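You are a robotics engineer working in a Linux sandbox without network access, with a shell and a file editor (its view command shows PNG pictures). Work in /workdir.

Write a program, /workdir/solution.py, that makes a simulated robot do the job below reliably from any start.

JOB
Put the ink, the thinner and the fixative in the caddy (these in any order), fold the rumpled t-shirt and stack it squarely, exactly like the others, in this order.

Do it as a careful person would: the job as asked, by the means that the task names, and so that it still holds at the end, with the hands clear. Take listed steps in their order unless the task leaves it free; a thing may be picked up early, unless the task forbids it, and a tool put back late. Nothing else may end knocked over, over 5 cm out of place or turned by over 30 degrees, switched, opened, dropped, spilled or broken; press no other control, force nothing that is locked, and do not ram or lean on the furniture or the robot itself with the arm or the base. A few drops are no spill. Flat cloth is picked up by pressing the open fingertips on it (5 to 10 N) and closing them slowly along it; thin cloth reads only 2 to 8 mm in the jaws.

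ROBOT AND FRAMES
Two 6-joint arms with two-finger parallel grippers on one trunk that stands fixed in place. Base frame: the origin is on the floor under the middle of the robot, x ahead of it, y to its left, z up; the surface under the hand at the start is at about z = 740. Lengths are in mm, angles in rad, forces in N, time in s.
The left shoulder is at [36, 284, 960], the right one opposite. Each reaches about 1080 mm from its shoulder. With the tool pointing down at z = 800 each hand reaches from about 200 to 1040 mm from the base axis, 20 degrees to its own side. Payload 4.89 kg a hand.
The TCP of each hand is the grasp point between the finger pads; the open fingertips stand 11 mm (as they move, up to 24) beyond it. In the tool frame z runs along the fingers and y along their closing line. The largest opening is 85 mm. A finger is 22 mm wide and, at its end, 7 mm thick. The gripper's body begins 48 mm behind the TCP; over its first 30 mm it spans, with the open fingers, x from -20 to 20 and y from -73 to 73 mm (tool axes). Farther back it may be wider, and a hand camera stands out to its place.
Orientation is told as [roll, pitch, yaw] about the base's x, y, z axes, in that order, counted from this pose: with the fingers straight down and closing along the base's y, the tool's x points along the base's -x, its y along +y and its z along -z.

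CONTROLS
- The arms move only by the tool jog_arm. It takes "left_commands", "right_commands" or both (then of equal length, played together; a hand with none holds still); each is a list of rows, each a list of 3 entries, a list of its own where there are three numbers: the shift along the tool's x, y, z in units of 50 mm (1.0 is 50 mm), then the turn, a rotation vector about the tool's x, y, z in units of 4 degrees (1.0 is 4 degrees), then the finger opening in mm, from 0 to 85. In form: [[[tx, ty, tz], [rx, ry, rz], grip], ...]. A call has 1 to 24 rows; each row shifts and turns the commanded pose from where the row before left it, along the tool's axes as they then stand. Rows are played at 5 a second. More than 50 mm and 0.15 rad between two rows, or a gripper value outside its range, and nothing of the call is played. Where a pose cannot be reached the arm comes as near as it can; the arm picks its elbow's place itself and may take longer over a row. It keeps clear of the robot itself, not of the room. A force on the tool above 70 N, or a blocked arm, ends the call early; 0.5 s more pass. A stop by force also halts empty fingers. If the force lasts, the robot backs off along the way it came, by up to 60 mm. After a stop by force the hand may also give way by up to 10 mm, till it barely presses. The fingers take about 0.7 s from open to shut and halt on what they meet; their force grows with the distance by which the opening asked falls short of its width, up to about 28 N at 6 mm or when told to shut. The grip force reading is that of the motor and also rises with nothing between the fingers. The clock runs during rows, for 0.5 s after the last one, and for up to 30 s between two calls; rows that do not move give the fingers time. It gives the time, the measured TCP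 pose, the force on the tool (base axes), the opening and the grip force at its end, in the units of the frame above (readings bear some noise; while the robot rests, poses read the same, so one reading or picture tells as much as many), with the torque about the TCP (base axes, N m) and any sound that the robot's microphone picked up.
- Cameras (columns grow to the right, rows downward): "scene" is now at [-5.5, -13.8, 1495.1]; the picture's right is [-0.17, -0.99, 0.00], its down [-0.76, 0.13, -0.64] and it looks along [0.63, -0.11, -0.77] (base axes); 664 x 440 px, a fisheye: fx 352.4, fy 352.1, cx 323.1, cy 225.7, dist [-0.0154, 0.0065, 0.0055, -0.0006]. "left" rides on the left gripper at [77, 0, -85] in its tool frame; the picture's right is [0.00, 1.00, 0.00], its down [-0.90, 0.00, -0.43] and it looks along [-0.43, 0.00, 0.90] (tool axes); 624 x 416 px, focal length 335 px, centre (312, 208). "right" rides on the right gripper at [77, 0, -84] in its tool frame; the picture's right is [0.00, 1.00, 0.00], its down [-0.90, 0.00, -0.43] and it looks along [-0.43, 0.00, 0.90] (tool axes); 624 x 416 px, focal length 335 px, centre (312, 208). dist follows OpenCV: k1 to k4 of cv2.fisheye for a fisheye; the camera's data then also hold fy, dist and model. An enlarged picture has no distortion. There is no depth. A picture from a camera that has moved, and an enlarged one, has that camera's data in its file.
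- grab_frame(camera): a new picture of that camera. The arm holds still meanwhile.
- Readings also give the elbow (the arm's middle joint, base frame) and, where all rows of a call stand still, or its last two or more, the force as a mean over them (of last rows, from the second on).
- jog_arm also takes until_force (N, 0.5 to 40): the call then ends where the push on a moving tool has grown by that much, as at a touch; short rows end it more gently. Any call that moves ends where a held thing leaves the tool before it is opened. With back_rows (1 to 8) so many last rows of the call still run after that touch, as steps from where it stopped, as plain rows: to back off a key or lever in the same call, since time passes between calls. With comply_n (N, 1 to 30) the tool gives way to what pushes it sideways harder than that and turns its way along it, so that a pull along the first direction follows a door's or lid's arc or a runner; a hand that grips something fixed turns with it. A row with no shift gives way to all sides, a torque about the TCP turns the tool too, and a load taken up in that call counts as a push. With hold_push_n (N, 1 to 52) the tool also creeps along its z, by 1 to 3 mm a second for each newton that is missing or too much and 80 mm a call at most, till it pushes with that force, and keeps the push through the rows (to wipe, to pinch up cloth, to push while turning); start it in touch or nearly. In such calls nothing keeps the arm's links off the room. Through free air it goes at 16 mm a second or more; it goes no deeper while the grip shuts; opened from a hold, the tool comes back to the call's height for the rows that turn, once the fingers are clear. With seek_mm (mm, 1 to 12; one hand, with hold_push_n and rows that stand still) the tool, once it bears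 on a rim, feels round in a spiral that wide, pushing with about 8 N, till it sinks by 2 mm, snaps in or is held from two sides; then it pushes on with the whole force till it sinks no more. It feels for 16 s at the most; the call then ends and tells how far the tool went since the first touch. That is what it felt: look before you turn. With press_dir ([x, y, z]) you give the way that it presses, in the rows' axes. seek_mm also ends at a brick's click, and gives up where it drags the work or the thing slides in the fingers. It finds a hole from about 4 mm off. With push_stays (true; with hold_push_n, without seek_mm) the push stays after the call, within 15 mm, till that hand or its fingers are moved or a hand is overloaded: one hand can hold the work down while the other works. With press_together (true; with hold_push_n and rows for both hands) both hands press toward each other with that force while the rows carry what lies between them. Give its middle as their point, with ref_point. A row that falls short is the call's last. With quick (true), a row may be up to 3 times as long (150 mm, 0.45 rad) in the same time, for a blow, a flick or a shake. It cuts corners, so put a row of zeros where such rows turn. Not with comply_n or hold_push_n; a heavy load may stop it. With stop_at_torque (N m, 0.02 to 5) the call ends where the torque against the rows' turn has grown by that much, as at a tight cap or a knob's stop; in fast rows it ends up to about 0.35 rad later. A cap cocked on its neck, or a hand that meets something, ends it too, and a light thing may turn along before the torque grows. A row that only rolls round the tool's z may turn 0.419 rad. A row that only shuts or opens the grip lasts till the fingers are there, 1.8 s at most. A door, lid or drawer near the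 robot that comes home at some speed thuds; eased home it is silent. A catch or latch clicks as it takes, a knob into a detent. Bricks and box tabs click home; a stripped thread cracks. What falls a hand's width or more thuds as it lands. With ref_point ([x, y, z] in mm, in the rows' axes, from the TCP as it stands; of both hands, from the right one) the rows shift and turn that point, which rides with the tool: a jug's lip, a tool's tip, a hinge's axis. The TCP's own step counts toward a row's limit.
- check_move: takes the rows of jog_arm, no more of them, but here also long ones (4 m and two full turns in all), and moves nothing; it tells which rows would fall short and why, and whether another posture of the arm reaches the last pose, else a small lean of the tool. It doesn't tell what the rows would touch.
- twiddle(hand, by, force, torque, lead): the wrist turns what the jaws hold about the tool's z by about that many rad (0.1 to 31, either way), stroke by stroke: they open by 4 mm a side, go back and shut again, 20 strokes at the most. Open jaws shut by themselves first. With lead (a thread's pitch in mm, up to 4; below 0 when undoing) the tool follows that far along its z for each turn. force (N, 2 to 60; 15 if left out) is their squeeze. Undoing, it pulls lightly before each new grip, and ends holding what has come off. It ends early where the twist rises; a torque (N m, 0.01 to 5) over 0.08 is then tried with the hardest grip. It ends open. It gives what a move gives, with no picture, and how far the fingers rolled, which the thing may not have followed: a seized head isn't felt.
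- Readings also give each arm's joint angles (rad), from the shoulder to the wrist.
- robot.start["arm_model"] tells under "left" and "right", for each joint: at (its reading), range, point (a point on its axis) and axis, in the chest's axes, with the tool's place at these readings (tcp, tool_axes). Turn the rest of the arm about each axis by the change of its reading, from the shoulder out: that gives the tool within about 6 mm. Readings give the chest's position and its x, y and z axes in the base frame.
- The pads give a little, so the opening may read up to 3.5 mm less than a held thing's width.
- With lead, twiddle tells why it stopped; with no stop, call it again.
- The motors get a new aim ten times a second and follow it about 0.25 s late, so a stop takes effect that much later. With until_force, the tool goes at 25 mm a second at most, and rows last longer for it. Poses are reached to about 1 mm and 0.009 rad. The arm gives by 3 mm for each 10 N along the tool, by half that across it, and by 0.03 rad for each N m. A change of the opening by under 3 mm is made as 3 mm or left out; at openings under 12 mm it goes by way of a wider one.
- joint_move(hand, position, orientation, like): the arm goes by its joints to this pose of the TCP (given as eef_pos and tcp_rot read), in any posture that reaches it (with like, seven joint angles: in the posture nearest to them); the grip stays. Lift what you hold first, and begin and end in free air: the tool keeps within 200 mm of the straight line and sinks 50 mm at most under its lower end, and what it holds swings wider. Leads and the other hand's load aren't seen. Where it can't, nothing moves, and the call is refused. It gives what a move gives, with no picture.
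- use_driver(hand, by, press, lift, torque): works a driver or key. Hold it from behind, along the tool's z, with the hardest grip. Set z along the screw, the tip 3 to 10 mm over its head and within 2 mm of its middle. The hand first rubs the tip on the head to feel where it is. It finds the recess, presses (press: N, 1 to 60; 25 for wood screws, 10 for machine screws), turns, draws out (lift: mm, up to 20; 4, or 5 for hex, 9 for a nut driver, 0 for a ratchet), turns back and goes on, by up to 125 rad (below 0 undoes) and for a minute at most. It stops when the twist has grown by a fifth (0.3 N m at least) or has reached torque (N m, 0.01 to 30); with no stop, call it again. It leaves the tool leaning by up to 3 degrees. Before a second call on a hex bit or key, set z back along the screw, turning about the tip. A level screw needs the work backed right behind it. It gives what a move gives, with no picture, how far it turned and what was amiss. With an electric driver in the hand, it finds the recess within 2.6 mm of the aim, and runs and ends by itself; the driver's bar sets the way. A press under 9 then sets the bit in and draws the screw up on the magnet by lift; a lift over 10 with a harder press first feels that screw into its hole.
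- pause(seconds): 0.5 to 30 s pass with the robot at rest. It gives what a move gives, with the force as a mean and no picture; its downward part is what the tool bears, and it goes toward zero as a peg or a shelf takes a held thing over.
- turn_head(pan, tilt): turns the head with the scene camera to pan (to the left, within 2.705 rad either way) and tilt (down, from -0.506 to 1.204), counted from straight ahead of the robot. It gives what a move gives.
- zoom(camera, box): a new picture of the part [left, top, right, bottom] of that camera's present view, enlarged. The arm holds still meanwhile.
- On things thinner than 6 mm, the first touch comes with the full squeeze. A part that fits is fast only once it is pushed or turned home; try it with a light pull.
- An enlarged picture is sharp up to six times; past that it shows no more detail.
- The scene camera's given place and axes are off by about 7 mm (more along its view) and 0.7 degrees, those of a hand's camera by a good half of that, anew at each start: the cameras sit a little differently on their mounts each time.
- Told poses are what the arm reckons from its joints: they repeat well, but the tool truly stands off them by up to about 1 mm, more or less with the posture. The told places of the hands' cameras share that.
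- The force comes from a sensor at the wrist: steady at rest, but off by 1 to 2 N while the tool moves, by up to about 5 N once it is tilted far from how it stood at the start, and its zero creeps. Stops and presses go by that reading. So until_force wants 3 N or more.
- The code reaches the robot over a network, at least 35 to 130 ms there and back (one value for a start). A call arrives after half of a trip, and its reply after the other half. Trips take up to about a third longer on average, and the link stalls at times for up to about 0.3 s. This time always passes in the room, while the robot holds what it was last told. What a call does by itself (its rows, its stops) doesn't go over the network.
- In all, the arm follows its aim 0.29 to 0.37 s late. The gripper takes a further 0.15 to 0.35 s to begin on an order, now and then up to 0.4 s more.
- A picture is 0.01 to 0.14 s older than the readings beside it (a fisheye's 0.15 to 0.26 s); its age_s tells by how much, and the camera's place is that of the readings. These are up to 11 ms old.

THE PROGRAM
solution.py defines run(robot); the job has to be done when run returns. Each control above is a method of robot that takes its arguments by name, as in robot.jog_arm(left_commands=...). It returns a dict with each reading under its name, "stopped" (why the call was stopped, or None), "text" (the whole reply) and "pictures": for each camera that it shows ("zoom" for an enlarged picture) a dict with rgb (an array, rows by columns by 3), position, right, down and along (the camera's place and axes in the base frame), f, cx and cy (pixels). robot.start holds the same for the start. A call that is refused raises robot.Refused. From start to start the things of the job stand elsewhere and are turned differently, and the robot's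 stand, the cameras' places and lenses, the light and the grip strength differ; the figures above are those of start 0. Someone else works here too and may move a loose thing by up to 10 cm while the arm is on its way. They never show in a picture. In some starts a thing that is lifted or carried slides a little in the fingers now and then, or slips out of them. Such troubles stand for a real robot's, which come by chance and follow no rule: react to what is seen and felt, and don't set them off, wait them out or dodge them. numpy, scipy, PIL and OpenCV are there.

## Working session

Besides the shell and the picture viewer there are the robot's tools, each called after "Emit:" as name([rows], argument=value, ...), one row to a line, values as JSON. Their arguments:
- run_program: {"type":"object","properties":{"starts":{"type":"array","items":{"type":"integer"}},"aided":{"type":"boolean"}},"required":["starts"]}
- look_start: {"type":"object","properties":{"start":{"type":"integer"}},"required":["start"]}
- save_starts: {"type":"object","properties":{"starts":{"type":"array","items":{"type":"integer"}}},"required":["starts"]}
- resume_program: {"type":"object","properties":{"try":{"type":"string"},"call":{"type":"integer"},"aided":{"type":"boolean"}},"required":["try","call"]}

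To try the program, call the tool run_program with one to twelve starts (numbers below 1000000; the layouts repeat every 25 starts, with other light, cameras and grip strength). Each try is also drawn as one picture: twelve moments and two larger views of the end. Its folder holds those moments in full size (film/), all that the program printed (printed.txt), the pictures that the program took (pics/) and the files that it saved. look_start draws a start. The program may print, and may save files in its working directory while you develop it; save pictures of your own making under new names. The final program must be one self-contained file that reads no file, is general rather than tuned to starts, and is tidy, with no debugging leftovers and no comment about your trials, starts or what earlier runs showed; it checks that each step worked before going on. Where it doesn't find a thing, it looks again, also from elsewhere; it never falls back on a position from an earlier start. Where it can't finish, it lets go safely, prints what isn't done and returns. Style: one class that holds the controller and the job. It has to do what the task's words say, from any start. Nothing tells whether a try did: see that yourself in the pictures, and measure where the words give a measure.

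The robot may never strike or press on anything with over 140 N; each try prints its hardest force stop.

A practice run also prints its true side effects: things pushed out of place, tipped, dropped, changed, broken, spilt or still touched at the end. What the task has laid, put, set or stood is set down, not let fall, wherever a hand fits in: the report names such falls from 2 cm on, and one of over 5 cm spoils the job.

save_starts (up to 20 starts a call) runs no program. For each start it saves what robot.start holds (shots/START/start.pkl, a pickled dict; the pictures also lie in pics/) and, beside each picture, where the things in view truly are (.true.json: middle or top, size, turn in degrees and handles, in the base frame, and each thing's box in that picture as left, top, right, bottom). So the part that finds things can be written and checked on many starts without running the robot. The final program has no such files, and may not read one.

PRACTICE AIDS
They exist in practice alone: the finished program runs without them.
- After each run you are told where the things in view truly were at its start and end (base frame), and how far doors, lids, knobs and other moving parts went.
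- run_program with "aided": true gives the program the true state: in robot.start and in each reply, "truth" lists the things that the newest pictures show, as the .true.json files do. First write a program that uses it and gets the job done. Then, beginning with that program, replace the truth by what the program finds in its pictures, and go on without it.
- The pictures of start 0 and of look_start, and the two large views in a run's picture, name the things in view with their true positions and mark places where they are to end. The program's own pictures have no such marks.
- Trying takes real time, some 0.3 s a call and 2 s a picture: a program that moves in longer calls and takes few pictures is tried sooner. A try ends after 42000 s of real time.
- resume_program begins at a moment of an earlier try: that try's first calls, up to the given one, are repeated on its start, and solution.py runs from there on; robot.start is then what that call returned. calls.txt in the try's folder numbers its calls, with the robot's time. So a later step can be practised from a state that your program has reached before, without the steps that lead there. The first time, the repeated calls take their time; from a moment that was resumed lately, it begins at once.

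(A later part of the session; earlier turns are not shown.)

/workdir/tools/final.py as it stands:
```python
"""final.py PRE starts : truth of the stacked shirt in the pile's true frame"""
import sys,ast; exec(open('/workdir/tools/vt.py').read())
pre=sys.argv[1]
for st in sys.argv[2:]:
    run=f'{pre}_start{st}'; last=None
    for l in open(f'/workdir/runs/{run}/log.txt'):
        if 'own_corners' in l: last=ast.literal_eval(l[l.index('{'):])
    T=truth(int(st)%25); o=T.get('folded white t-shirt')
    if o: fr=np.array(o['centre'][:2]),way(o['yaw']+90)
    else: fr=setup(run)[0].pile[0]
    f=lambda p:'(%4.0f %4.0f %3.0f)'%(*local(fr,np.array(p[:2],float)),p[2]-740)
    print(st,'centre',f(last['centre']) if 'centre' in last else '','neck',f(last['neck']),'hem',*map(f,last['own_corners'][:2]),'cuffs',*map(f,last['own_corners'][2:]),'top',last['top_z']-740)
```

Emit:
run_program(starts=[150,152,155,157,160,161,163,166,168,171,172,173], aided=true)

```text
start 150: the program ran to its end; ended at 423 s after 232 calls; force stops 0; side effects: none; picture: runs/016_start150/film.png
truly, at the start (base frame, mm): ink middle [442.0, 17.0, 777.0], turned -4.0 degrees; paint caddy top [640.0, -65.0, 744.0], turned -90.0 degrees; thinner middle [560.0, -52.0, 777.0], turned 120.0 degrees; fixative middle [455.0, 106.0, 777.0], turned 37.0 degrees; painted t-shirt middle [839.0, -40.0, 772.0], its own corners (two of the hem, then the upper outer ends) [[765.0, -13.0, 741.0], [835.0, -34.0, 741.0], [845.0, -151.0, 741.0], [820.0, 52.0, 741.0]], the middle of its top edge [907.0, -94.0, 745.0], 21% lying open; folded white t-shirt middle [384.0, -141.0, 771.0], turned -88.0 degrees; caddy middle [640.0, -65.0, 757.0], turned -90.0 degrees; folded white t-shirt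 middle [394.0, -137.0, 750.0], turned -91.0 degrees
truly, at the end (base frame, mm): ink middle [641.0, -115.0, 781.0], turned -49.0 degrees; paint caddy top [640.0, -65.0, 744.0], turned -90.0 degrees; thinner middle [641.0, -14.0, 781.0], turned -90.0 degrees; fixative middle [640.0, -67.0, 781.0], turned 38.0 degrees; painted t-shirt middle [349.0, -153.0, 799.0], its own corners (two of the hem, then the upper outer ends) [[428.0, -101.0, 796.0], [445.0, -186.0, 792.0], [378.0, -125.0, 792.0], [319.0, -164.0, 792.0]], the middle of its top edge [464.0, -150.0, 783.0], 26% lying open
end 423 6113

start 152: the program ran to its end; ended at 388 s after 193 calls; force stops 0; side effects: shirt is still touched; picture: runs/016_start152/film.png
truly, at the start (base frame, mm): ink middle [734.0, 31.0, 777.0], turned -128.0 degrees; paint caddy top [726.0, -193.0, 744.0], turned 44.0 degrees; thinner middle [661.0, -76.0, 777.0], turned -64.0 degrees; fixative middle [847.0, -31.0, 777.0], turned -96.0 degrees; painted t-shirt middle [867.0, -319.0, 772.0], its own corners (two of the hem, then the upper outer ends) [[802.0, -273.0, 741.0], [864.0, -311.0, 741.0], [844.0, -427.0, 741.0], [871.0, -224.0, 741.0]], the middle of its top edge [918.0, -388.0, 745.0], 20% lying open; caddy middle [726.0, -193.0, 757.0], turned 44.0 degrees; folded white t-shirt middle [515.0, 27.0, 771.0], turned -132.0 degrees; folded white t-shirt middle [527.0, 23.0, 750.0], turned -135.0 degrees
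truly, at the end (base frame, mm): ink middle [766.0, -160.0, 781.0], turned -130.0 degrees; paint caddy top [726.0, -193.0, 744.0], turned 43.0 degrees; thinner middle [689.0, -233.0, 781.0], turned -18.0 degrees; fixative middle [730.0, -195.0, 781.0], turned -95.0 degrees; painted t-shirt middle [917.0, 214.0, 745.0], its own corners (two of the hem, then the upper outer ends) [[984.0, -27.0, 760.0], [998.0, 233.0, 767.0], [917.0, 336.0, 741.0], [699.0, 101.0, 747.0]], the middle of its top edge [781.0, 342.0, 742.0], 77% lying open
cut
end 388 7073

start 155: the program ran to its end; ended at 441 s after 234 calls; force stops 0; side effects: none; picture: runs/016_start155/film.png
truly, at the start (base frame, mm): ink middle [717.0, 174.0, 777.0], turned -96.0 degrees; paint caddy top [518.0, 150.0, 744.0], turned -156.0 degrees; thinner middle [662.0, 119.0, 777.0], turned -97.0 degrees; fixative middle [629.0, -90.0, 777.0], turned 145.0 degrees; painted t-shirt middle [833.0, -3.0, 772.0], its own corners (two of the hem, then the upper outer ends) [[756.0, -20.0, 741.0], [826.0, -1.0, 741.0], [898.0, -93.0, 741.0], [767.0, 64.0, 741.0]], the middle of its top edge [920.0, -12.0, 745.0], 20% lying open; caddy middle [518.0, 150.0, 757.0], turned -156.0 degrees; folded white t-shirt middle [409.0, -93.0, 771.0], turned -92.0 degrees; folded white t-shirt middle [419.0, -92.0, 750.0], turned -95.0 degrees
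truly, at the end (base frame, mm): ink middle [517.0, 153.0, 781.0], turned -98.0 degrees; thinner middle [468.0, 133.0, 781.0], turned -98.0 degrees; fixative middle [559.0, 173.0, 781.0], turned 101.0 degrees; painted t-shirt middle [394.0, -95.0, 799.0], its own corners (two of the hem, then the upper outer ends) [[491.0, -22.0, 785.0], [488.0, -137.0, 783.0], [385.0, -83.0, 798.0], [391.0, -110.0, 786.0]], the middle of its top edge [503.0, -87.0, 786.0], 26% lying open
end 441 5480

start 157: the program ran to its end; ended at 373 s after 197 calls; force stops 0; side effects: none; picture: runs/016_start157/film.png
truly, at the start (base frame, mm): ink middle [862.0, -173.0, 777.0], turned -167.0 degrees; paint caddy top [801.0, -431.0, 744.0], turned -66.0 degrees; thinner middle [674.0, -201.0, 777.0], turned -98.0 degrees; fixative middle [741.0, -113.0, 777.0], turned 41.0 degrees; painted t-shirt middle [973.0, -375.0, 772.0], its own corners (two of the hem, then the upper outer ends) [[894.0, -373.0, 741.0], [966.0, -371.0, 741.0], [1013.0, -478.0, 741.0], [925.0, -294.0, 741.0]], the middle of its top edge [1054.0, -405.0, 745.0], 20% lying open; folded white t-shirt middle [492.0, -386.0, 771.0], turned -87.0 degrees; folded white t-shirt middle [502.0, -381.0, 750.0], turned -90.0 degrees; caddy middle [801.0, -431.0, 757.0], turned -66.0 degrees
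truly, at the end (base frame, mm): ink middle [822.0, -473.0, 781.0], turned -167.0 degrees; paint caddy top [801.0, -431.0, 744.0], turned -66.0 degrees; thinner middle [803.0, -430.0, 781.0], turned -98.0 degrees; fixative middle [783.0, -383.0, 781.0], turned 40.0 degrees; painted t-shirt middle [469.0, -384.0, 798.0], its own corners (two of the hem, then the upper outer ends) [[552.0, -363.0, 790.0], [542.0, -412.0, 792.0], [498.0, -370.0, 804.0], [474.0, -407.0, 794.0]], the middle of its top edge [586.0, -374.0, 783.0], 28% lying open; folded white t-shirt middle [492.0, -386.0, 771.0], turned -87.0 degrees; folded white t-shirt middle [502.0, -381.0, 750.0], turned -90.0 degrees
end 373 6138

start 160: the program ran to its end; ended at 416 s after 219 calls; force stops 0; side effects: shirt is still touched; picture: runs/016_start160/film.png
truly, at the start (base frame, mm): ink middle [630.0, 13.0, 777.0], turned 30.0 degrees; paint caddy top [700.0, -126.0, 744.0], turned -93.0 degrees; thinner middle [464.0, 138.0, 777.0], turned 39.0 degrees; fixative middle [675.0, 143.0, 777.0], turned 46.0 degrees; painted t-shirt middle [844.0, 2.0, 772.0], its own corners (two of the hem, then the upper outer ends) [[766.0, 15.0, 741.0], [838.0, 8.0, 741.0], [870.0, -105.0, 741.0], [807.0, 90.0, 741.0]], the middle of its top edge [921.0, -38.0, 745.0], 21% lying open; caddy middle [700.0, -126.0, 757.0], turned -93.0 degrees; folded white t-shirt middle [401.0, -61.0, 771.0], turned -90.0 degrees; folded white t-shirt middle [411.0, -58.0, 750.0], turned -92.0 degrees
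truly, at the end (base frame, mm): ink middle [698.0, -175.0, 781.0], turned 31.0 degrees; paint caddy top [700.0, -126.0, 744.0], turned -93.0 degrees; thinner middle [699.0, -74.0, 781.0], turned 37.0 degrees; fixative middle [699.0, -122.0, 781.0], turned 46.0 degrees; painted t-shirt middle [431.0, 351.0, 1169.0], its own corners (two of the hem, then the upper outer ends) [[509.0, 255.0, 1056.0], [554.0, 133.0, 1230.0], [423.0, 302.0, 1009.0], [340.0, 523.0, 1146.0]], the middle of its top edge [333.0, 501.0, 1152.0], 18% lying open
cut
end 416 7015

start 161: the program ran to its end; ended at 361 s after 186 calls; force stops 0; side effects: none; picture: runs/016_start161/film.png
truly, at the start (base frame, mm): ink middle [348.0, 46.0, 777.0], turned -155.0 degrees; paint caddy top [590.0, 128.0, 744.0], turned -38.0 degrees; thinner middle [402.0, 96.0, 777.0], turned 166.0 degrees; fixative middle [436.0, 5.0, 777.0], turned -1.0 degrees; painted t-shirt middle [816.0, -136.0, 772.0], its own corners (two of the hem, then the upper outer ends) [[739.0, -118.0, 741.0], [811.0, -130.0, 741.0], [836.0, -244.0, 741.0], [785.0, -47.0, 741.0]], the middle of its top edge [891.0, -181.0, 745.0], 21% lying open; folded white t-shirt middle [387.0, -160.0, 771.0], turned -91.0 degrees; folded white t-shirt middle [397.0, -158.0, 750.0], turned -94.0 degrees; caddy middle [590.0, 128.0, 757.0], turned -38.0 degrees
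truly, at the end (base frame, mm): ink middle [551.0, 164.0, 781.0], turned -162.0 degrees; paint caddy top [590.0, 128.0, 744.0], turned -38.0 degrees; thinner middle [634.0, 98.0, 781.0], turned -116.0 degrees; fixative middle [592.0, 133.0, 781.0], turned -6.0 degrees; painted t-shirt middle [364.0, -154.0, 797.0], its own corners (two of the hem, then the upper outer ends) [[447.0, -100.0, 788.0], [444.0, -204.0, 789.0], [361.0, -123.0, 799.0], [375.0, -176.0, 798.0]], the middle of its top edge [481.0, -160.0, 783.0], 28% lying open; folded white t-shirt middle [387.0, -160.0, 771.0], turned -91.0 degrees
end 361 6379

start 163: the program ran to its end; ended at 545 s after 299 calls; force stops 0; side effects: shirt is still touched; picture: runs/016_start163/film.png
truly, at the start (base frame, mm): ink middle [548.0, 220.0, 777.0], turned 86.0 degrees; paint caddy top [639.0, -10.0, 744.0], turned 77.0 degrees; thinner middle [637.0, 152.0, 777.0], turned -50.0 degrees; fixative middle [663.0, 297.0, 777.0], turned 149.0 degrees; painted t-shirt middle [897.0, 42.0, 772.0], its own corners (two of the hem, then the upper outer ends) [[819.0, 28.0, 741.0], [890.0, 45.0, 741.0], [958.0, -50.0, 741.0], [833.0, 111.0, 741.0]], the middle of its top edge [983.0, 29.0, 745.0], 20% lying open; folded white t-shirt middle [407.0, 3.0, 771.0], turned -99.0 degrees; caddy middle [639.0, -10.0, 757.0], turned 77.0 degrees; folded white t-shirt middle [417.0, 0.0, 750.0], turned -102.0 degrees
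truly, at the end (base frame, mm): ink middle [623.0, -62.0, 781.0], turned 86.0 degrees; paint caddy top [639.0, -10.0, 744.0], turned 77.0 degrees; thinner middle [645.0, 34.0, 781.0], turned -105.0 degrees; fixative middle [634.0, -14.0, 781.0], turned 150.0 degrees; painted t-shirt middle [629.0, 334.0, 750.0], its own corners (two of the hem, then the upper outer ends) [[831.0, 287.0, 745.0], [786.0, 220.0, 748.0], [541.0, 328.0, 762.0], [563.0, 381.0, 759.0]], the middle of its top edge [460.0, 440.0, 743.0], 52% lying open; folded white t-shirt middle [417.0, 0.0, 750.0], turned -102.0 degrees; caddy middle [639.0, -10.0, 757.0], turned 77.0 degrees; folded white t-shirt middle [407.0, 3.0, 771.0], turned -99.0 degrees
cut
end 545 7012

start 166: the program ran to its end; ended at 443 s after 223 calls; force stops 0; side effects: shirt is still touched; picture: runs/016_start166/film.png
truly, at the start (base frame, mm): ink middle [590.0, -92.0, 777.0], turned -157.0 degrees; paint caddy top [711.0, -240.0, 744.0], turned -76.0 degrees; thinner middle [654.0, 135.0, 777.0], turned -123.0 degrees; fixative middle [666.0, -43.0, 777.0], turned 46.0 degrees; painted t-shirt middle [856.0, -191.0, 772.0], its own corners (two of the hem, then the upper outer ends) [[780.0, -216.0, 741.0], [848.0, -189.0, 741.0], [929.0, -273.0, 741.0], [783.0, -131.0, 741.0]], the middle of its top edge [942.0, -191.0, 745.0], 20% lying open; folded white t-shirt middle [403.0, -210.0, 771.0], turned -89.0 degrees; caddy middle [711.0, -240.0, 757.0], turned -76.0 degrees; folded white t-shirt middle [413.0, -205.0, 750.0], turned -91.0 degrees
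truly, at the end (base frame, mm): ink middle [697.0, -190.0, 781.0], turned -150.0 degrees; paint caddy top [711.0, -240.0, 744.0], turned -76.0 degrees; thinner middle [709.0, -239.0, 781.0], turned -125.0 degrees; painted t-shirt middle [631.0, 230.0, 750.0], its own corners (two of the hem, then the upper outer ends) [[495.0, 353.0, 742.0], [654.0, 384.0, 765.0], [591.0, 309.0, 753.0], [566.0, 60.0, 753.0]], the middle of its top edge [525.0, 149.0, 744.0], 46% lying open; caddy middle [711.0, -240.0, 757.0], turned -76.0 degrees; folded white t-shirt middle [413.0, -205.0, 750.0], turned -91.0 degrees; folded white t-shirt middle [403.0, -210.0, 771.0], turned -89.0 degrees
cut
end 443 7085

start 168: the program ran to its end; ended at 352 s after 184 calls; force stops 0; side effects: none; picture: runs/016_start168/film.png
truly, at the start (base frame, mm): ink middle [467.0, 203.0, 777.0], turned -47.0 degrees; paint caddy top [584.0, -51.0, 744.0], turned -86.0 degrees; thinner middle [528.0, 262.0, 777.0], turned 135.0 degrees; fixative middle [686.0, 151.0, 777.0], turned -36.0 degrees; painted t-shirt middle [851.0, 35.0, 772.0], its own corners (two of the hem, then the upper outer ends) [[775.0, 12.0, 741.0], [843.0, 37.0, 741.0], [921.0, -50.0, 741.0], [780.0, 97.0, 741.0]], the middle of its top edge [937.0, 32.0, 745.0], 21% lying open; caddy middle [584.0, -51.0, 757.0], turned -86.0 degrees; folded white t-shirt middle [336.0, 19.0, 771.0], turned -89.0 degrees; folded white t-shirt middle [346.0, 23.0, 750.0], turned -91.0 degrees
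truly, at the end (base frame, mm): ink middle [584.0, -54.0, 781.0], turned -34.0 degrees; paint caddy top [584.0, -51.0, 744.0], turned -86.0 degrees; thinner middle [581.0, -4.0, 781.0], turned 136.0 degrees; fixative middle [588.0, -106.0, 781.0], turned -34.0 degrees; painted t-shirt middle [321.0, 25.0, 796.0], its own corners (two of the hem, then the upper outer ends) [[416.0, 72.0, 784.0], [398.0, 1.0, 796.0], [316.0, 54.0, 806.0], [319.0, 4.0, 797.0]], the middle of its top edge [439.0, 26.0, 783.0], 27% lying open
end 352 5900

start 171: the program ran to its end; ended at 488 s after 265 calls; force stops 0; side effects: none; picture: runs/016_start171/film.png
truly, at the start (base frame, mm): ink middle [713.0, -131.0, 777.0], turned -23.0 degrees; paint caddy top [666.0, -289.0, 744.0], turned -105.0 degrees; thinner middle [888.0, -80.0, 777.0], turned -55.0 degrees; fixative middle [738.0, 57.0, 777.0], turned 138.0 degrees; painted t-shirt middle [887.0, -342.0, 772.0], its own corners (two of the hem, then the upper outer ends) [[820.0, -301.0, 741.0], [884.0, -335.0, 741.0], [871.0, -451.0, 741.0], [886.0, -248.0, 741.0]], the middle of its top edge [943.0, -408.0, 745.0], 20% lying open; caddy middle [666.0, -289.0, 757.0], turned -105.0 degrees; folded white t-shirt middle [486.0, -82.0, 771.0], turned -133.0 degrees; folded white t-shirt middle [497.0, -86.0, 750.0], turned -135.0 degrees
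truly, at the end (base frame, mm): ink middle [652.0, -333.0, 781.0], turned -25.0 degrees; paint caddy top [666.0, -289.0, 744.0], turned -105.0 degrees; thinner middle [667.0, -284.0, 781.0], turned -54.0 degrees; fixative middle [678.0, -237.0, 781.0], turned 137.0 degrees; painted t-shirt middle [820.0, 64.0, 749.0], its own corners (two of the hem, then the upper outer ends) [[1020.0, 37.0, 758.0], [1031.0, -26.0, 757.0], [684.0, 50.0, 747.0], [763.0, 76.0, 772.0]], the middle of its top edge [619.0, 92.0, 742.0], 50% lying open; folded white t-shirt middle [486.0, -82.0, 771.0], turned -133.0 degrees; folded white t-shirt middle [497.0, -86.0, 750.0], turned -135.0 degrees; caddy middle [666.0, -289.0, 757.0], turned -105.0 degrees
cut
end 488 7002

start 172: the program ran to its end; ended at 343 s after 184 calls; force stops 0; side effects: none; picture: runs/016_start172/film.png
truly, at the start (base frame, mm): ink middle [670.0, -42.0, 777.0], turned 1.0 degrees; paint caddy top [568.0, -85.0, 744.0], turned -82.0 degrees; thinner middle [395.0, 210.0, 777.0], turned -37.0 degrees; fixative middle [613.0, 183.0, 777.0], turned 42.0 degrees; painted t-shirt middle [773.0, -53.0, 772.0], its own corners (two of the hem, then the upper outer ends) [[695.0, -36.0, 741.0], [767.0, -47.0, 741.0], [794.0, -161.0, 741.0], [740.0, 36.0, 741.0]], the middle of its top edge [847.0, -97.0, 745.0], 21% lying open; caddy middle [568.0, -85.0, 757.0], turned -82.0 degrees; folded white t-shirt middle [353.0, -60.0, 771.0], turned -89.0 degrees; folded white t-shirt middle [363.0, -56.0, 750.0], turned -91.0 degrees
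truly, at the end (base frame, mm): ink middle [574.0, -135.0, 781.0], turned 1.0 degrees; paint caddy top [568.0, -85.0, 744.0], turned -82.0 degrees; thinner middle [560.0, -45.0, 781.0], turned -36.0 degrees; fixative middle [567.0, -92.0, 781.0], turned 44.0 degrees; painted t-shirt middle [325.0, -56.0, 795.0], its own corners (two of the hem, then the upper outer ends) [[418.0, -38.0, 793.0], [425.0, -102.0, 793.0], [325.0, -34.0, 801.0], [323.0, -64.0, 793.0]], the middle of its top edge [439.0, -48.0, 783.0], 28% lying open
end 343 5999

start 173: the program ran to its end; ended at 459 s after 237 calls; force stops 0; side effects: shirt is still touched; picture: runs/016_start173/film.png
truly, at the start (base frame, mm): ink middle [642.0, -89.0, 777.0], turned -151.0 degrees; paint caddy top [615.0, -313.0, 744.0], turned -113.0 degrees; thinner middle [861.0, -222.0, 777.0], turned 132.0 degrees; fixative middle [742.0, -217.0, 777.0], turned 123.0 degrees; painted t-shirt middle [820.0, -411.0, 772.0], its own corners (two of the hem, then the upper outer ends) [[752.0, -370.0, 741.0], [816.0, -404.0, 741.0], [803.0, -521.0, 741.0], [819.0, -317.0, 741.0]], the middle of its top edge [875.0, -478.0, 745.0], 21% lying open; folded white t-shirt middle [419.0, -150.0, 771.0], turned -134.0 degrees; folded white t-shirt middle [429.0, -155.0, 750.0], turned -136.0 degrees; caddy middle [615.0, -313.0, 757.0], turned -113.0 degrees
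truly, at the end (base frame, mm): ink middle [616.0, -312.0, 781.0], turned -151.0 degrees; paint caddy top [615.0, -313.0, 744.0], turned -113.0 degrees; thinner middle [636.0, -266.0, 781.0], turned 132.0 degrees; fixative middle [596.0, -358.0, 781.0], turned 123.0 degrees; painted t-shirt middle [741.0, 15.0, 745.0], its own corners (two of the hem, then the upper outer ends) [[945.0, 149.0, 753.0], [899.0, -167.0, 762.0], [592.0, -193.0, 755.0], [676.0, 254.0, 750.0]], the middle of its top edge [542.0, 44.0, 742.0], 90% lying open; caddy middle [615.0, -313.0, 757.0], turned -113.0 degrees
cut
end 459 7010
```

```bash
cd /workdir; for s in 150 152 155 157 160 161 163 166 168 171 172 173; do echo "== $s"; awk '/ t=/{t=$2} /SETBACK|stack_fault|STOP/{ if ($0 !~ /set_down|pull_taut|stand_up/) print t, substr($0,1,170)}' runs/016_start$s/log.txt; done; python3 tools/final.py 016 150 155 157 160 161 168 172
```

```text
== 150
t=411.5 223 t=411.5 r=6076 stack_fault/survey/travel n15  | l [ 429  559 1082    0    0  -60] F[ 0.2 -0.5  0.8] w34.0 g0 | r [ 432 -202 1081    0    0  130] F[ 0.5 -0.5 -0.3] w60
t=411.5 224 t=411.5 stack_fault/survey/picture PIC 51 right {'own_corners': [[428, -101, 796], [445, -186, 792], [378, -125, 792], [319, -164, 792]], 'neck': [464, -150, 783], 't
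t=413.1 225 t=413.1 r=6081 stack_fault/survey/travel n4  | l [ 431  560 1080    0    0  -60] F[-0.7 -0.2  0.9] w34.0 g0 | r [ 334  -87 1081    0    0  130] F[0.4 0.4 1.2] w60.0 g
t=413.1 226 t=413.1 stack_fault/survey/picture PIC 52 right 
t=413.1    stack_fault 22.24590929618188
== 152
t=164.7 !!! SETBACK the cloth slipped out ['flatten', 'spread', 'carry_on', 'carry']
t=201.3 !!! SETBACK no room for the hands ['flatten', 'spread', 'grasp', 'grasp', 'best_tracks']
== 155
t=425.1 224 t=425.1 r=5431 stack_fault/survey/travel n24  | l [ 414  465 1044    0   -3  -65] F[ 0.3  0.3 -0.2] w34.4 g0 | r [ 442 -156 1045    0    3   94] F[ 0.  -0.7 -0.9] w60
t=426.8 225 t=426.8 r=5436 stack_fault/survey/travel n5  | l [ 427  560 1080    0    0  -60] F[0.8 0.5 0.1] w34.4 g0 | r [ 464 -148 1081    0    0  133] F[ 0.5 -0.6 -0.8] w60.4 g
t=426.8 226 t=426.8 stack_fault/survey/picture PIC 51 right {'own_corners': [[491, -22, 785], [488, -137, 783], [385, -83, 798], [391, -110, 786]], 'neck': [503, -87, 786], 'top_
t=428.4 227 t=428.4 r=5442 stack_fault/survey/travel n4  | l [ 430  560 1080    0    0  -60] F[0.3 0.7 0.4] w34.4 g0 | r [ 361  -39 1081    0    0  133] F[ 1.3 -1.  -0.3] w60.4 g
t=428.4 228 t=428.4 stack_fault/survey/picture PIC 52 right 
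t=428.4    stack_fault 11.46969144084909
== 157
t=358.8 188 t=358.8 r=6094 stack_fault/survey/travel n20  | l [ 430  560 1078    0   -1  -60] F[-0.2 -0.2  1. ] w33.9 g0 | r [ 499 -458 1081    0    0   95] F[ 0.1  0.6 -0.1] w59
t=358.8 189 t=358.8 stack_fault/survey/picture PIC 44 right {'own_corners': [[552, -363, 790], [542, -412, 792], [498, -370, 804], [474, -407, 794]], 'neck': [586, -374, 783], 't
t=361.4 190 t=361.4 r=6102 stack_fault/survey/travel n4  | l [ 430  560 1081    0    1  -60] F[ 0.5 -1.   1.2] w33.9 g0 | r [ 487 -311 1081    0    0   94] F[-0.1  0.2  0. ] w59.
t=361.4 191 t=361.4 stack_fault/survey/picture PIC 45 right 
t=361.4    stack_fault 17.634793949430872
== 160
t=295.9 !!! SETBACK the hem isn't folded straight ['fold_and_stack', 'fold_hem', 'demand']
== 161
t=346.6 176 t=346.6 r=6328 stack_fault/survey/travel n24  | l [ 414  472 1051    0   -3  -64] F[ 0.3 -0.1 -0.3] w33.5 g0 | r [ 416 -219 1051    0    2   98] F[ 0.2 -0.3 -0.4] w60
t=348.1 177 t=348.1 r=6333 stack_fault/survey/travel n4  | l [ 430  560 1081    0    0  -60] F[ 0.3 -0.4  0. ] w33.5 g0 | r [ 434 -212 1081    0    0  129] F[ 0.2  0.2 -0.2] w60.
t=348.1 178 t=348.1 stack_fault/survey/picture PIC 41 right {'own_corners': [[447, -100, 788], [444, -204, 789], [361, -123, 799], [375, -176, 798]], 'neck': [481, -160, 783], 't
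t=349.8 179 t=349.8 r=6339 stack_fault/survey/travel n4  | l [ 430  561 1081    0    0  -60] F[ 0.1 -0.4  0.1] w33.5 g0 | r [ 337  -95 1081    0    0  129] F[ 0.1 -0.4  0. ] w60.
t=349.8 180 t=349.8 stack_fault/survey/picture PIC 42 right 
t=349.8    stack_fault 20.901508519088377
== 163
t=363.9 !!! SETBACK the strip is not as wide as the pile ['fold_and_stack', 'fold_sides', 'demand']
== 166
t=387.0 !!! SETBACK the cloth slipped out ['fold_and_stack', 'stack', 'carry']
== 168
t=339.2 175 t=339.2 r=5862 stack_fault/survey/travel n11  | l [ 400   67 1080    0    0 -145] F[-0.2  0.2 -0.2] w60.2 g0 | r [ 430 -450 1081    0    0   60] F[-0.7  0.1 -0.1] w33
t=339.2 176 t=339.2 stack_fault/survey/picture PIC 41 left {'own_corners': [[416, 72, 784], [398, 1, 796], [316, 54, 806], [319, 4, 797]], 'neck': [439, 26, 783], 'top_z': 820, '
t=340.8 177 t=340.8 r=5868 stack_fault/survey/travel n4  | l [ 276  -19 1082    0    0 -145] F[-0.2  0.9 -0.2] w60.2 g0 | r [ 430 -449 1079    0    0   60] F[-0.3 -0.3  0.4] w33.
t=340.8 178 t=340.8 stack_fault/survey/picture PIC 42 left 
t=340.8    stack_fault 9.023488600473627
== 171
t=290.1 !!! SETBACK the collar is off the middle ['fold_and_stack', 'fold_sides', 'demand']
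== 172
t=330.6 175 t=330.6 r=5957 stack_fault/survey/travel n13  | l [ 431  559 1082    0    0  -60] F[ 0.2 -0.1  0.1] w34.5 g0 | r [ 409 -108 1080    0    0  141] F[-0.3 -0.3  0.6] w60
t=330.6 176 t=330.6 stack_fault/survey/picture PIC 41 right {'own_corners': [[418, -38, 793], [425, -102, 793], [325, -34, 801], [323, -64, 793]], 'neck': [439, -48, 783], 'top_z
t=332.2 177 t=332.2 r=5964 stack_fault/survey/travel n4  | l [ 429  560 1080    0    0  -60] F[0.5 0.6 0. ] w34.5 g0 | r [ 293  -13 1081    0    0  141] F[-0.6  0.2  0.7] w60.8 g
t=332.2 178 t=332.2 stack_fault/survey/picture PIC 42 right 
t=332.2    stack_fault 19.973243685452303
== 173
t=217.6 !!! SETBACK no room for the hands ['fold_and_stack', 'fold_sides', 'fold_flap', 'grasp', 'grasp', 'best_tracks']
t=354.3 !!! SETBACK no room for the hands ['fold_and_stack', 'fold_sides', 'fold_flap', 'grasp', 'grasp', 'best_tracks']
150 centre ( -35  -11  59) neck (  80  -12  43) hem (  45   38  56) (  59  -47  52) cuffs (  -5   16  52) ( -66  -21  52) top 99
155 centre ( -15   -3  59) neck (  94    9  46) hem (  79   74  45) (  80  -41  43) cuffs ( -24    9  58) ( -17  -18  46) top 83
157 centre ( -23    3  58) neck (  94    7  43) hem (  61   20  50) (  49  -29  52) cuffs (   7   16  64) ( -19  -20  54) top 89
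160 centre ( 192  385   9) neck (  42  500   2) hem ( 309  285  22) ( 336  231  23) cuffs (  27  258  10) ( 205  575   9) top 37
161 centre ( -23    6  57) neck (  94    2  43) hem (  59   61  48) (  58  -43  49) cuffs ( -27   37  59) ( -12  -16  58) top 83
168 centre ( -15    6  56) neck ( 103    5  43) hem (  81   52  44) (  62  -19  56) cuffs ( -19   35  66) ( -17  -15  57) top 80
172 centre ( -28    6  55) neck (  86   14  43) hem (  65   24  53) (  72  -40  53) cuffs ( -28   28  61) ( -30   -2  53) top 77
```

```bash
cd /workdir && cat tools/show.py tools/stages.py tools/ends.py; python3 tools/ends.py 016 e 150 155 157 160 161 168 172
```

```text
"""show.py RUNPREFIX OUT [scale] starts... : one row per start of its cloth/grip snapshots"""
import sys,glob,cv2,numpy as np
pre,out,sz,pat=sys.argv[1],sys.argv[2],int(sys.argv[3]),sys.argv[4].split(',')
rows=[]
for st in sys.argv[5:]:
    F=sorted(glob.glob(f'/workdir/runs/{pre}_start{st}/v[0-9]*.png')); F=[f for f in F if any(p in f.split('/')[-1] for p in pat)]
    F=[f for f in F if not(f.endswith('cloth.png') and f.replace('cloth.png','grip.png') in F)]
    ims=[]
    for f in F:
        im=cv2.resize(cv2.imread(f),(sz,sz),interpolation=cv2.INTER_AREA); cv2.putText(im,st+':'+f.split('/v')[-1][:3],(3,sz-4),0,.4,(0,255,255)); ims.append(im)
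    W=1800//sz
    for i in range(0,len(ims),W): r=ims[i:i+W]; rows.append(np.hstack(r+[np.zeros((sz,sz,3),np.uint8)]*(W-len(r))))
im=np.vstack(rows); im=im[:,:np.nonzero(im.max((0,2)))[0].max()+1]; cv2.imwrite(f'/workdir/view/{out}.png',im)
"""stages.py PRE OUT SCALE starts : fold stages in the shirt's frame (from the last flat_frame on)"""
import sys; exec(open('/workdir/tools/vt.py').read())
pre,out,s=sys.argv[1],sys.argv[2],float(sys.argv[3]); rows=[]
def fine(j,P,fr,a,b,z):
    Q=place(fr,a[:,None,None],b[None,:,None]); Q=np.dstack([Q,np.full(Q.shape[:2],z)]); im=np.zeros(Q.shape,np.float32); best=np.full(Q.shape[:2],1e9)
    for p in P:
        c,r,_=j.project(p,Q); ok=cv2.remap(p['free'],c,r,cv2.INTER_NEAREST)>0; d=np.where(ok,length(Q[...,:2]-p['position'][:2]),1e9); t=d<best; im[t]=cv2.remap(np.float32(p['rgb']),c,r,cv2.INTER_CUBIC)[t]; best=np.minimum(best,d)
    return u8(im*200/np.percentile(im,95))
for st in sys.argv[4:]:
    st,*k=st.split(':'); run=f'{pre}_start{st}'; j,T=setup(run); n=0; fl=[]
    for l in open(f'/workdir/runs/{run}/log.txt'):
        if l[0].isdigit(): n=int(l.split()[0])
        if l.startswith('   flat_frame (('): fl.append((n,[float(x) for x in re.findall(r'-?\d+\.?\d*',l)]))
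    n0,_=fl[int(k[0]) if k else -1]; L=[x for x in looks(run) if x[0]>=n0][:5]; row=[]
    for i,(n,F) in enumerate(L):
        P=[getpic(j,f) for f in F]; j.find_cloth(P,746)
        if i==0: fr=j.flat_frame(j.find_hem(None))
        w=250 if i<2 else 140; a=np.arange(470,-25,-s); b=np.arange(w,-w,-s); im=fine(j,P,fr,a,b,746 if i<3 else 756)
        for y,c in ((0,(255,255,0)),(92,(0,255,0)),(-92,(0,255,0))):
            x=int((w-y)/s); im[::4,x]=c
        for y in (0,223): im[int((470-y)/s),::4]=(0,255,0)
        cv2.putText(im,f'{st}:{n}',(3,12),0,.45,(255,255,0)); row.append(im)
    rows.append(np.hstack(row))
sheet(out,rows,1)
"""ends.py PRE OUT starts : final top view of the stack (big)"""
import sys; exec(open('/workdir/tools/vt.py').read())
pre,out=sys.argv[1:3]; ims=[]
for st in sys.argv[3:]:
    run=f'{pre}_start{st}'; L=looks(run,'pile')
    F=sorted(glob.glob(f'/workdir/runs/{run}/pics/*.png')); f=L[-1][1][0]; p=loadpic(f); T=truth(int(st)%25)
    j,_=setup(run); fr=j.pile[0]; s=0.7; a=np.arange(165,-165,-s); b=np.arange(150,-150,-s)
    P=place(fr,a[:,None,None],b[None,:,None]); c,r,_=j.project(p,np.dstack([P,np.full(P.shape[:2],792)]))
    im=u8(cv2.remap(np.float32(p['rgb']),c,r,cv2.INTER_CUBIC)); h=j.pile[1]
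    cv2.rectangle(im,(int((150-h[1])/s),int((165-h[0])/s)),(int((150+h[1])/s),int((165+h[0])/s)),(0,255,0),1); cv2.putText(im,st,(3,14),0,.5,(255,255,0)); ims.append(im)
sheet(out,ims,4)
```

View /workdir/view/e.png

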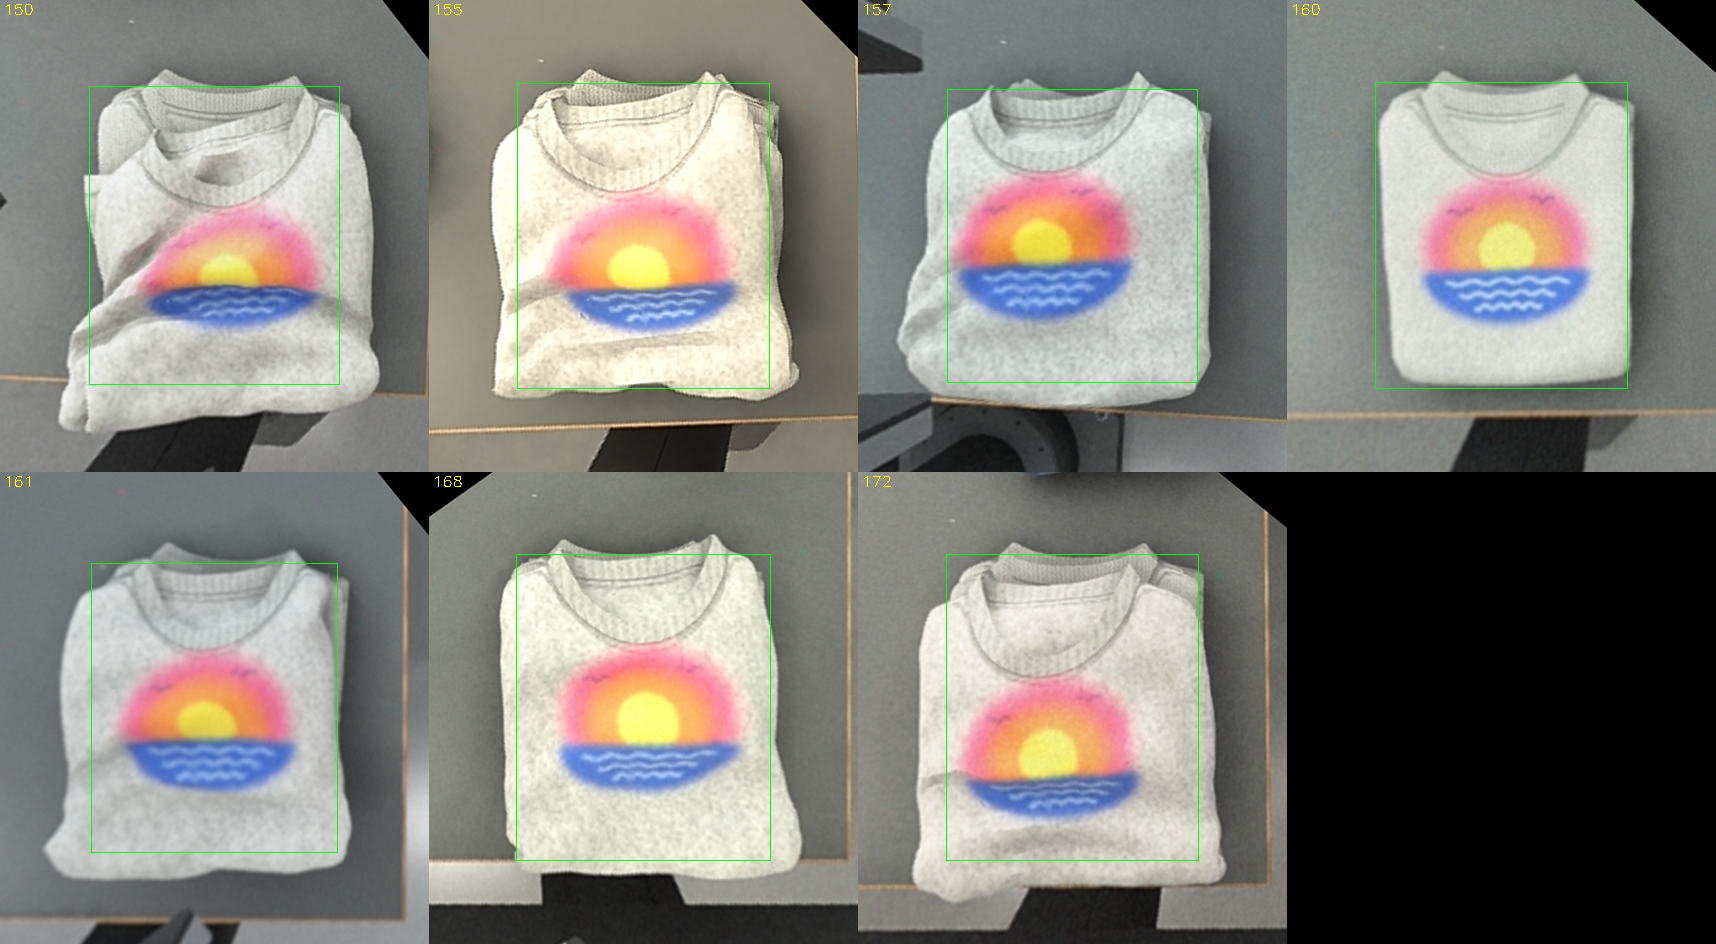

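```bash
cd /workdir && sed -i 's/if x\[0\]>=n0\]\[:5\]/if x[0]>=n0][:8]/; s/w=250 if i<2 else 140/w=250 if i<4 else 140/; s/746 if i<3 else 756/746 if i<4 else 756/' tools/stages.py && python3 tools/stages.py 016 s1 1.5 150 155 157 161 && python3 tools/stages.py 016 s2 1.5 168 172 160:0 166:0; grep -c flat_frame runs/016_start*/log.txt
```

```text
runs/016_start150/log.txt:2
runs/016_start152/log.txt:4
runs/016_start155/log.txt:2
runs/016_start157/log.txt:2
runs/016_start160/log.txt:3
runs/016_start161/log.txt:2
runs/016_start163/log.txt:4
runs/016_start166/log.txt:2
runs/016_start168/log.txt:2
runs/016_start171/log.txt:5
runs/016_start172/log.txt:2
runs/016_start173/log.txt:7
```

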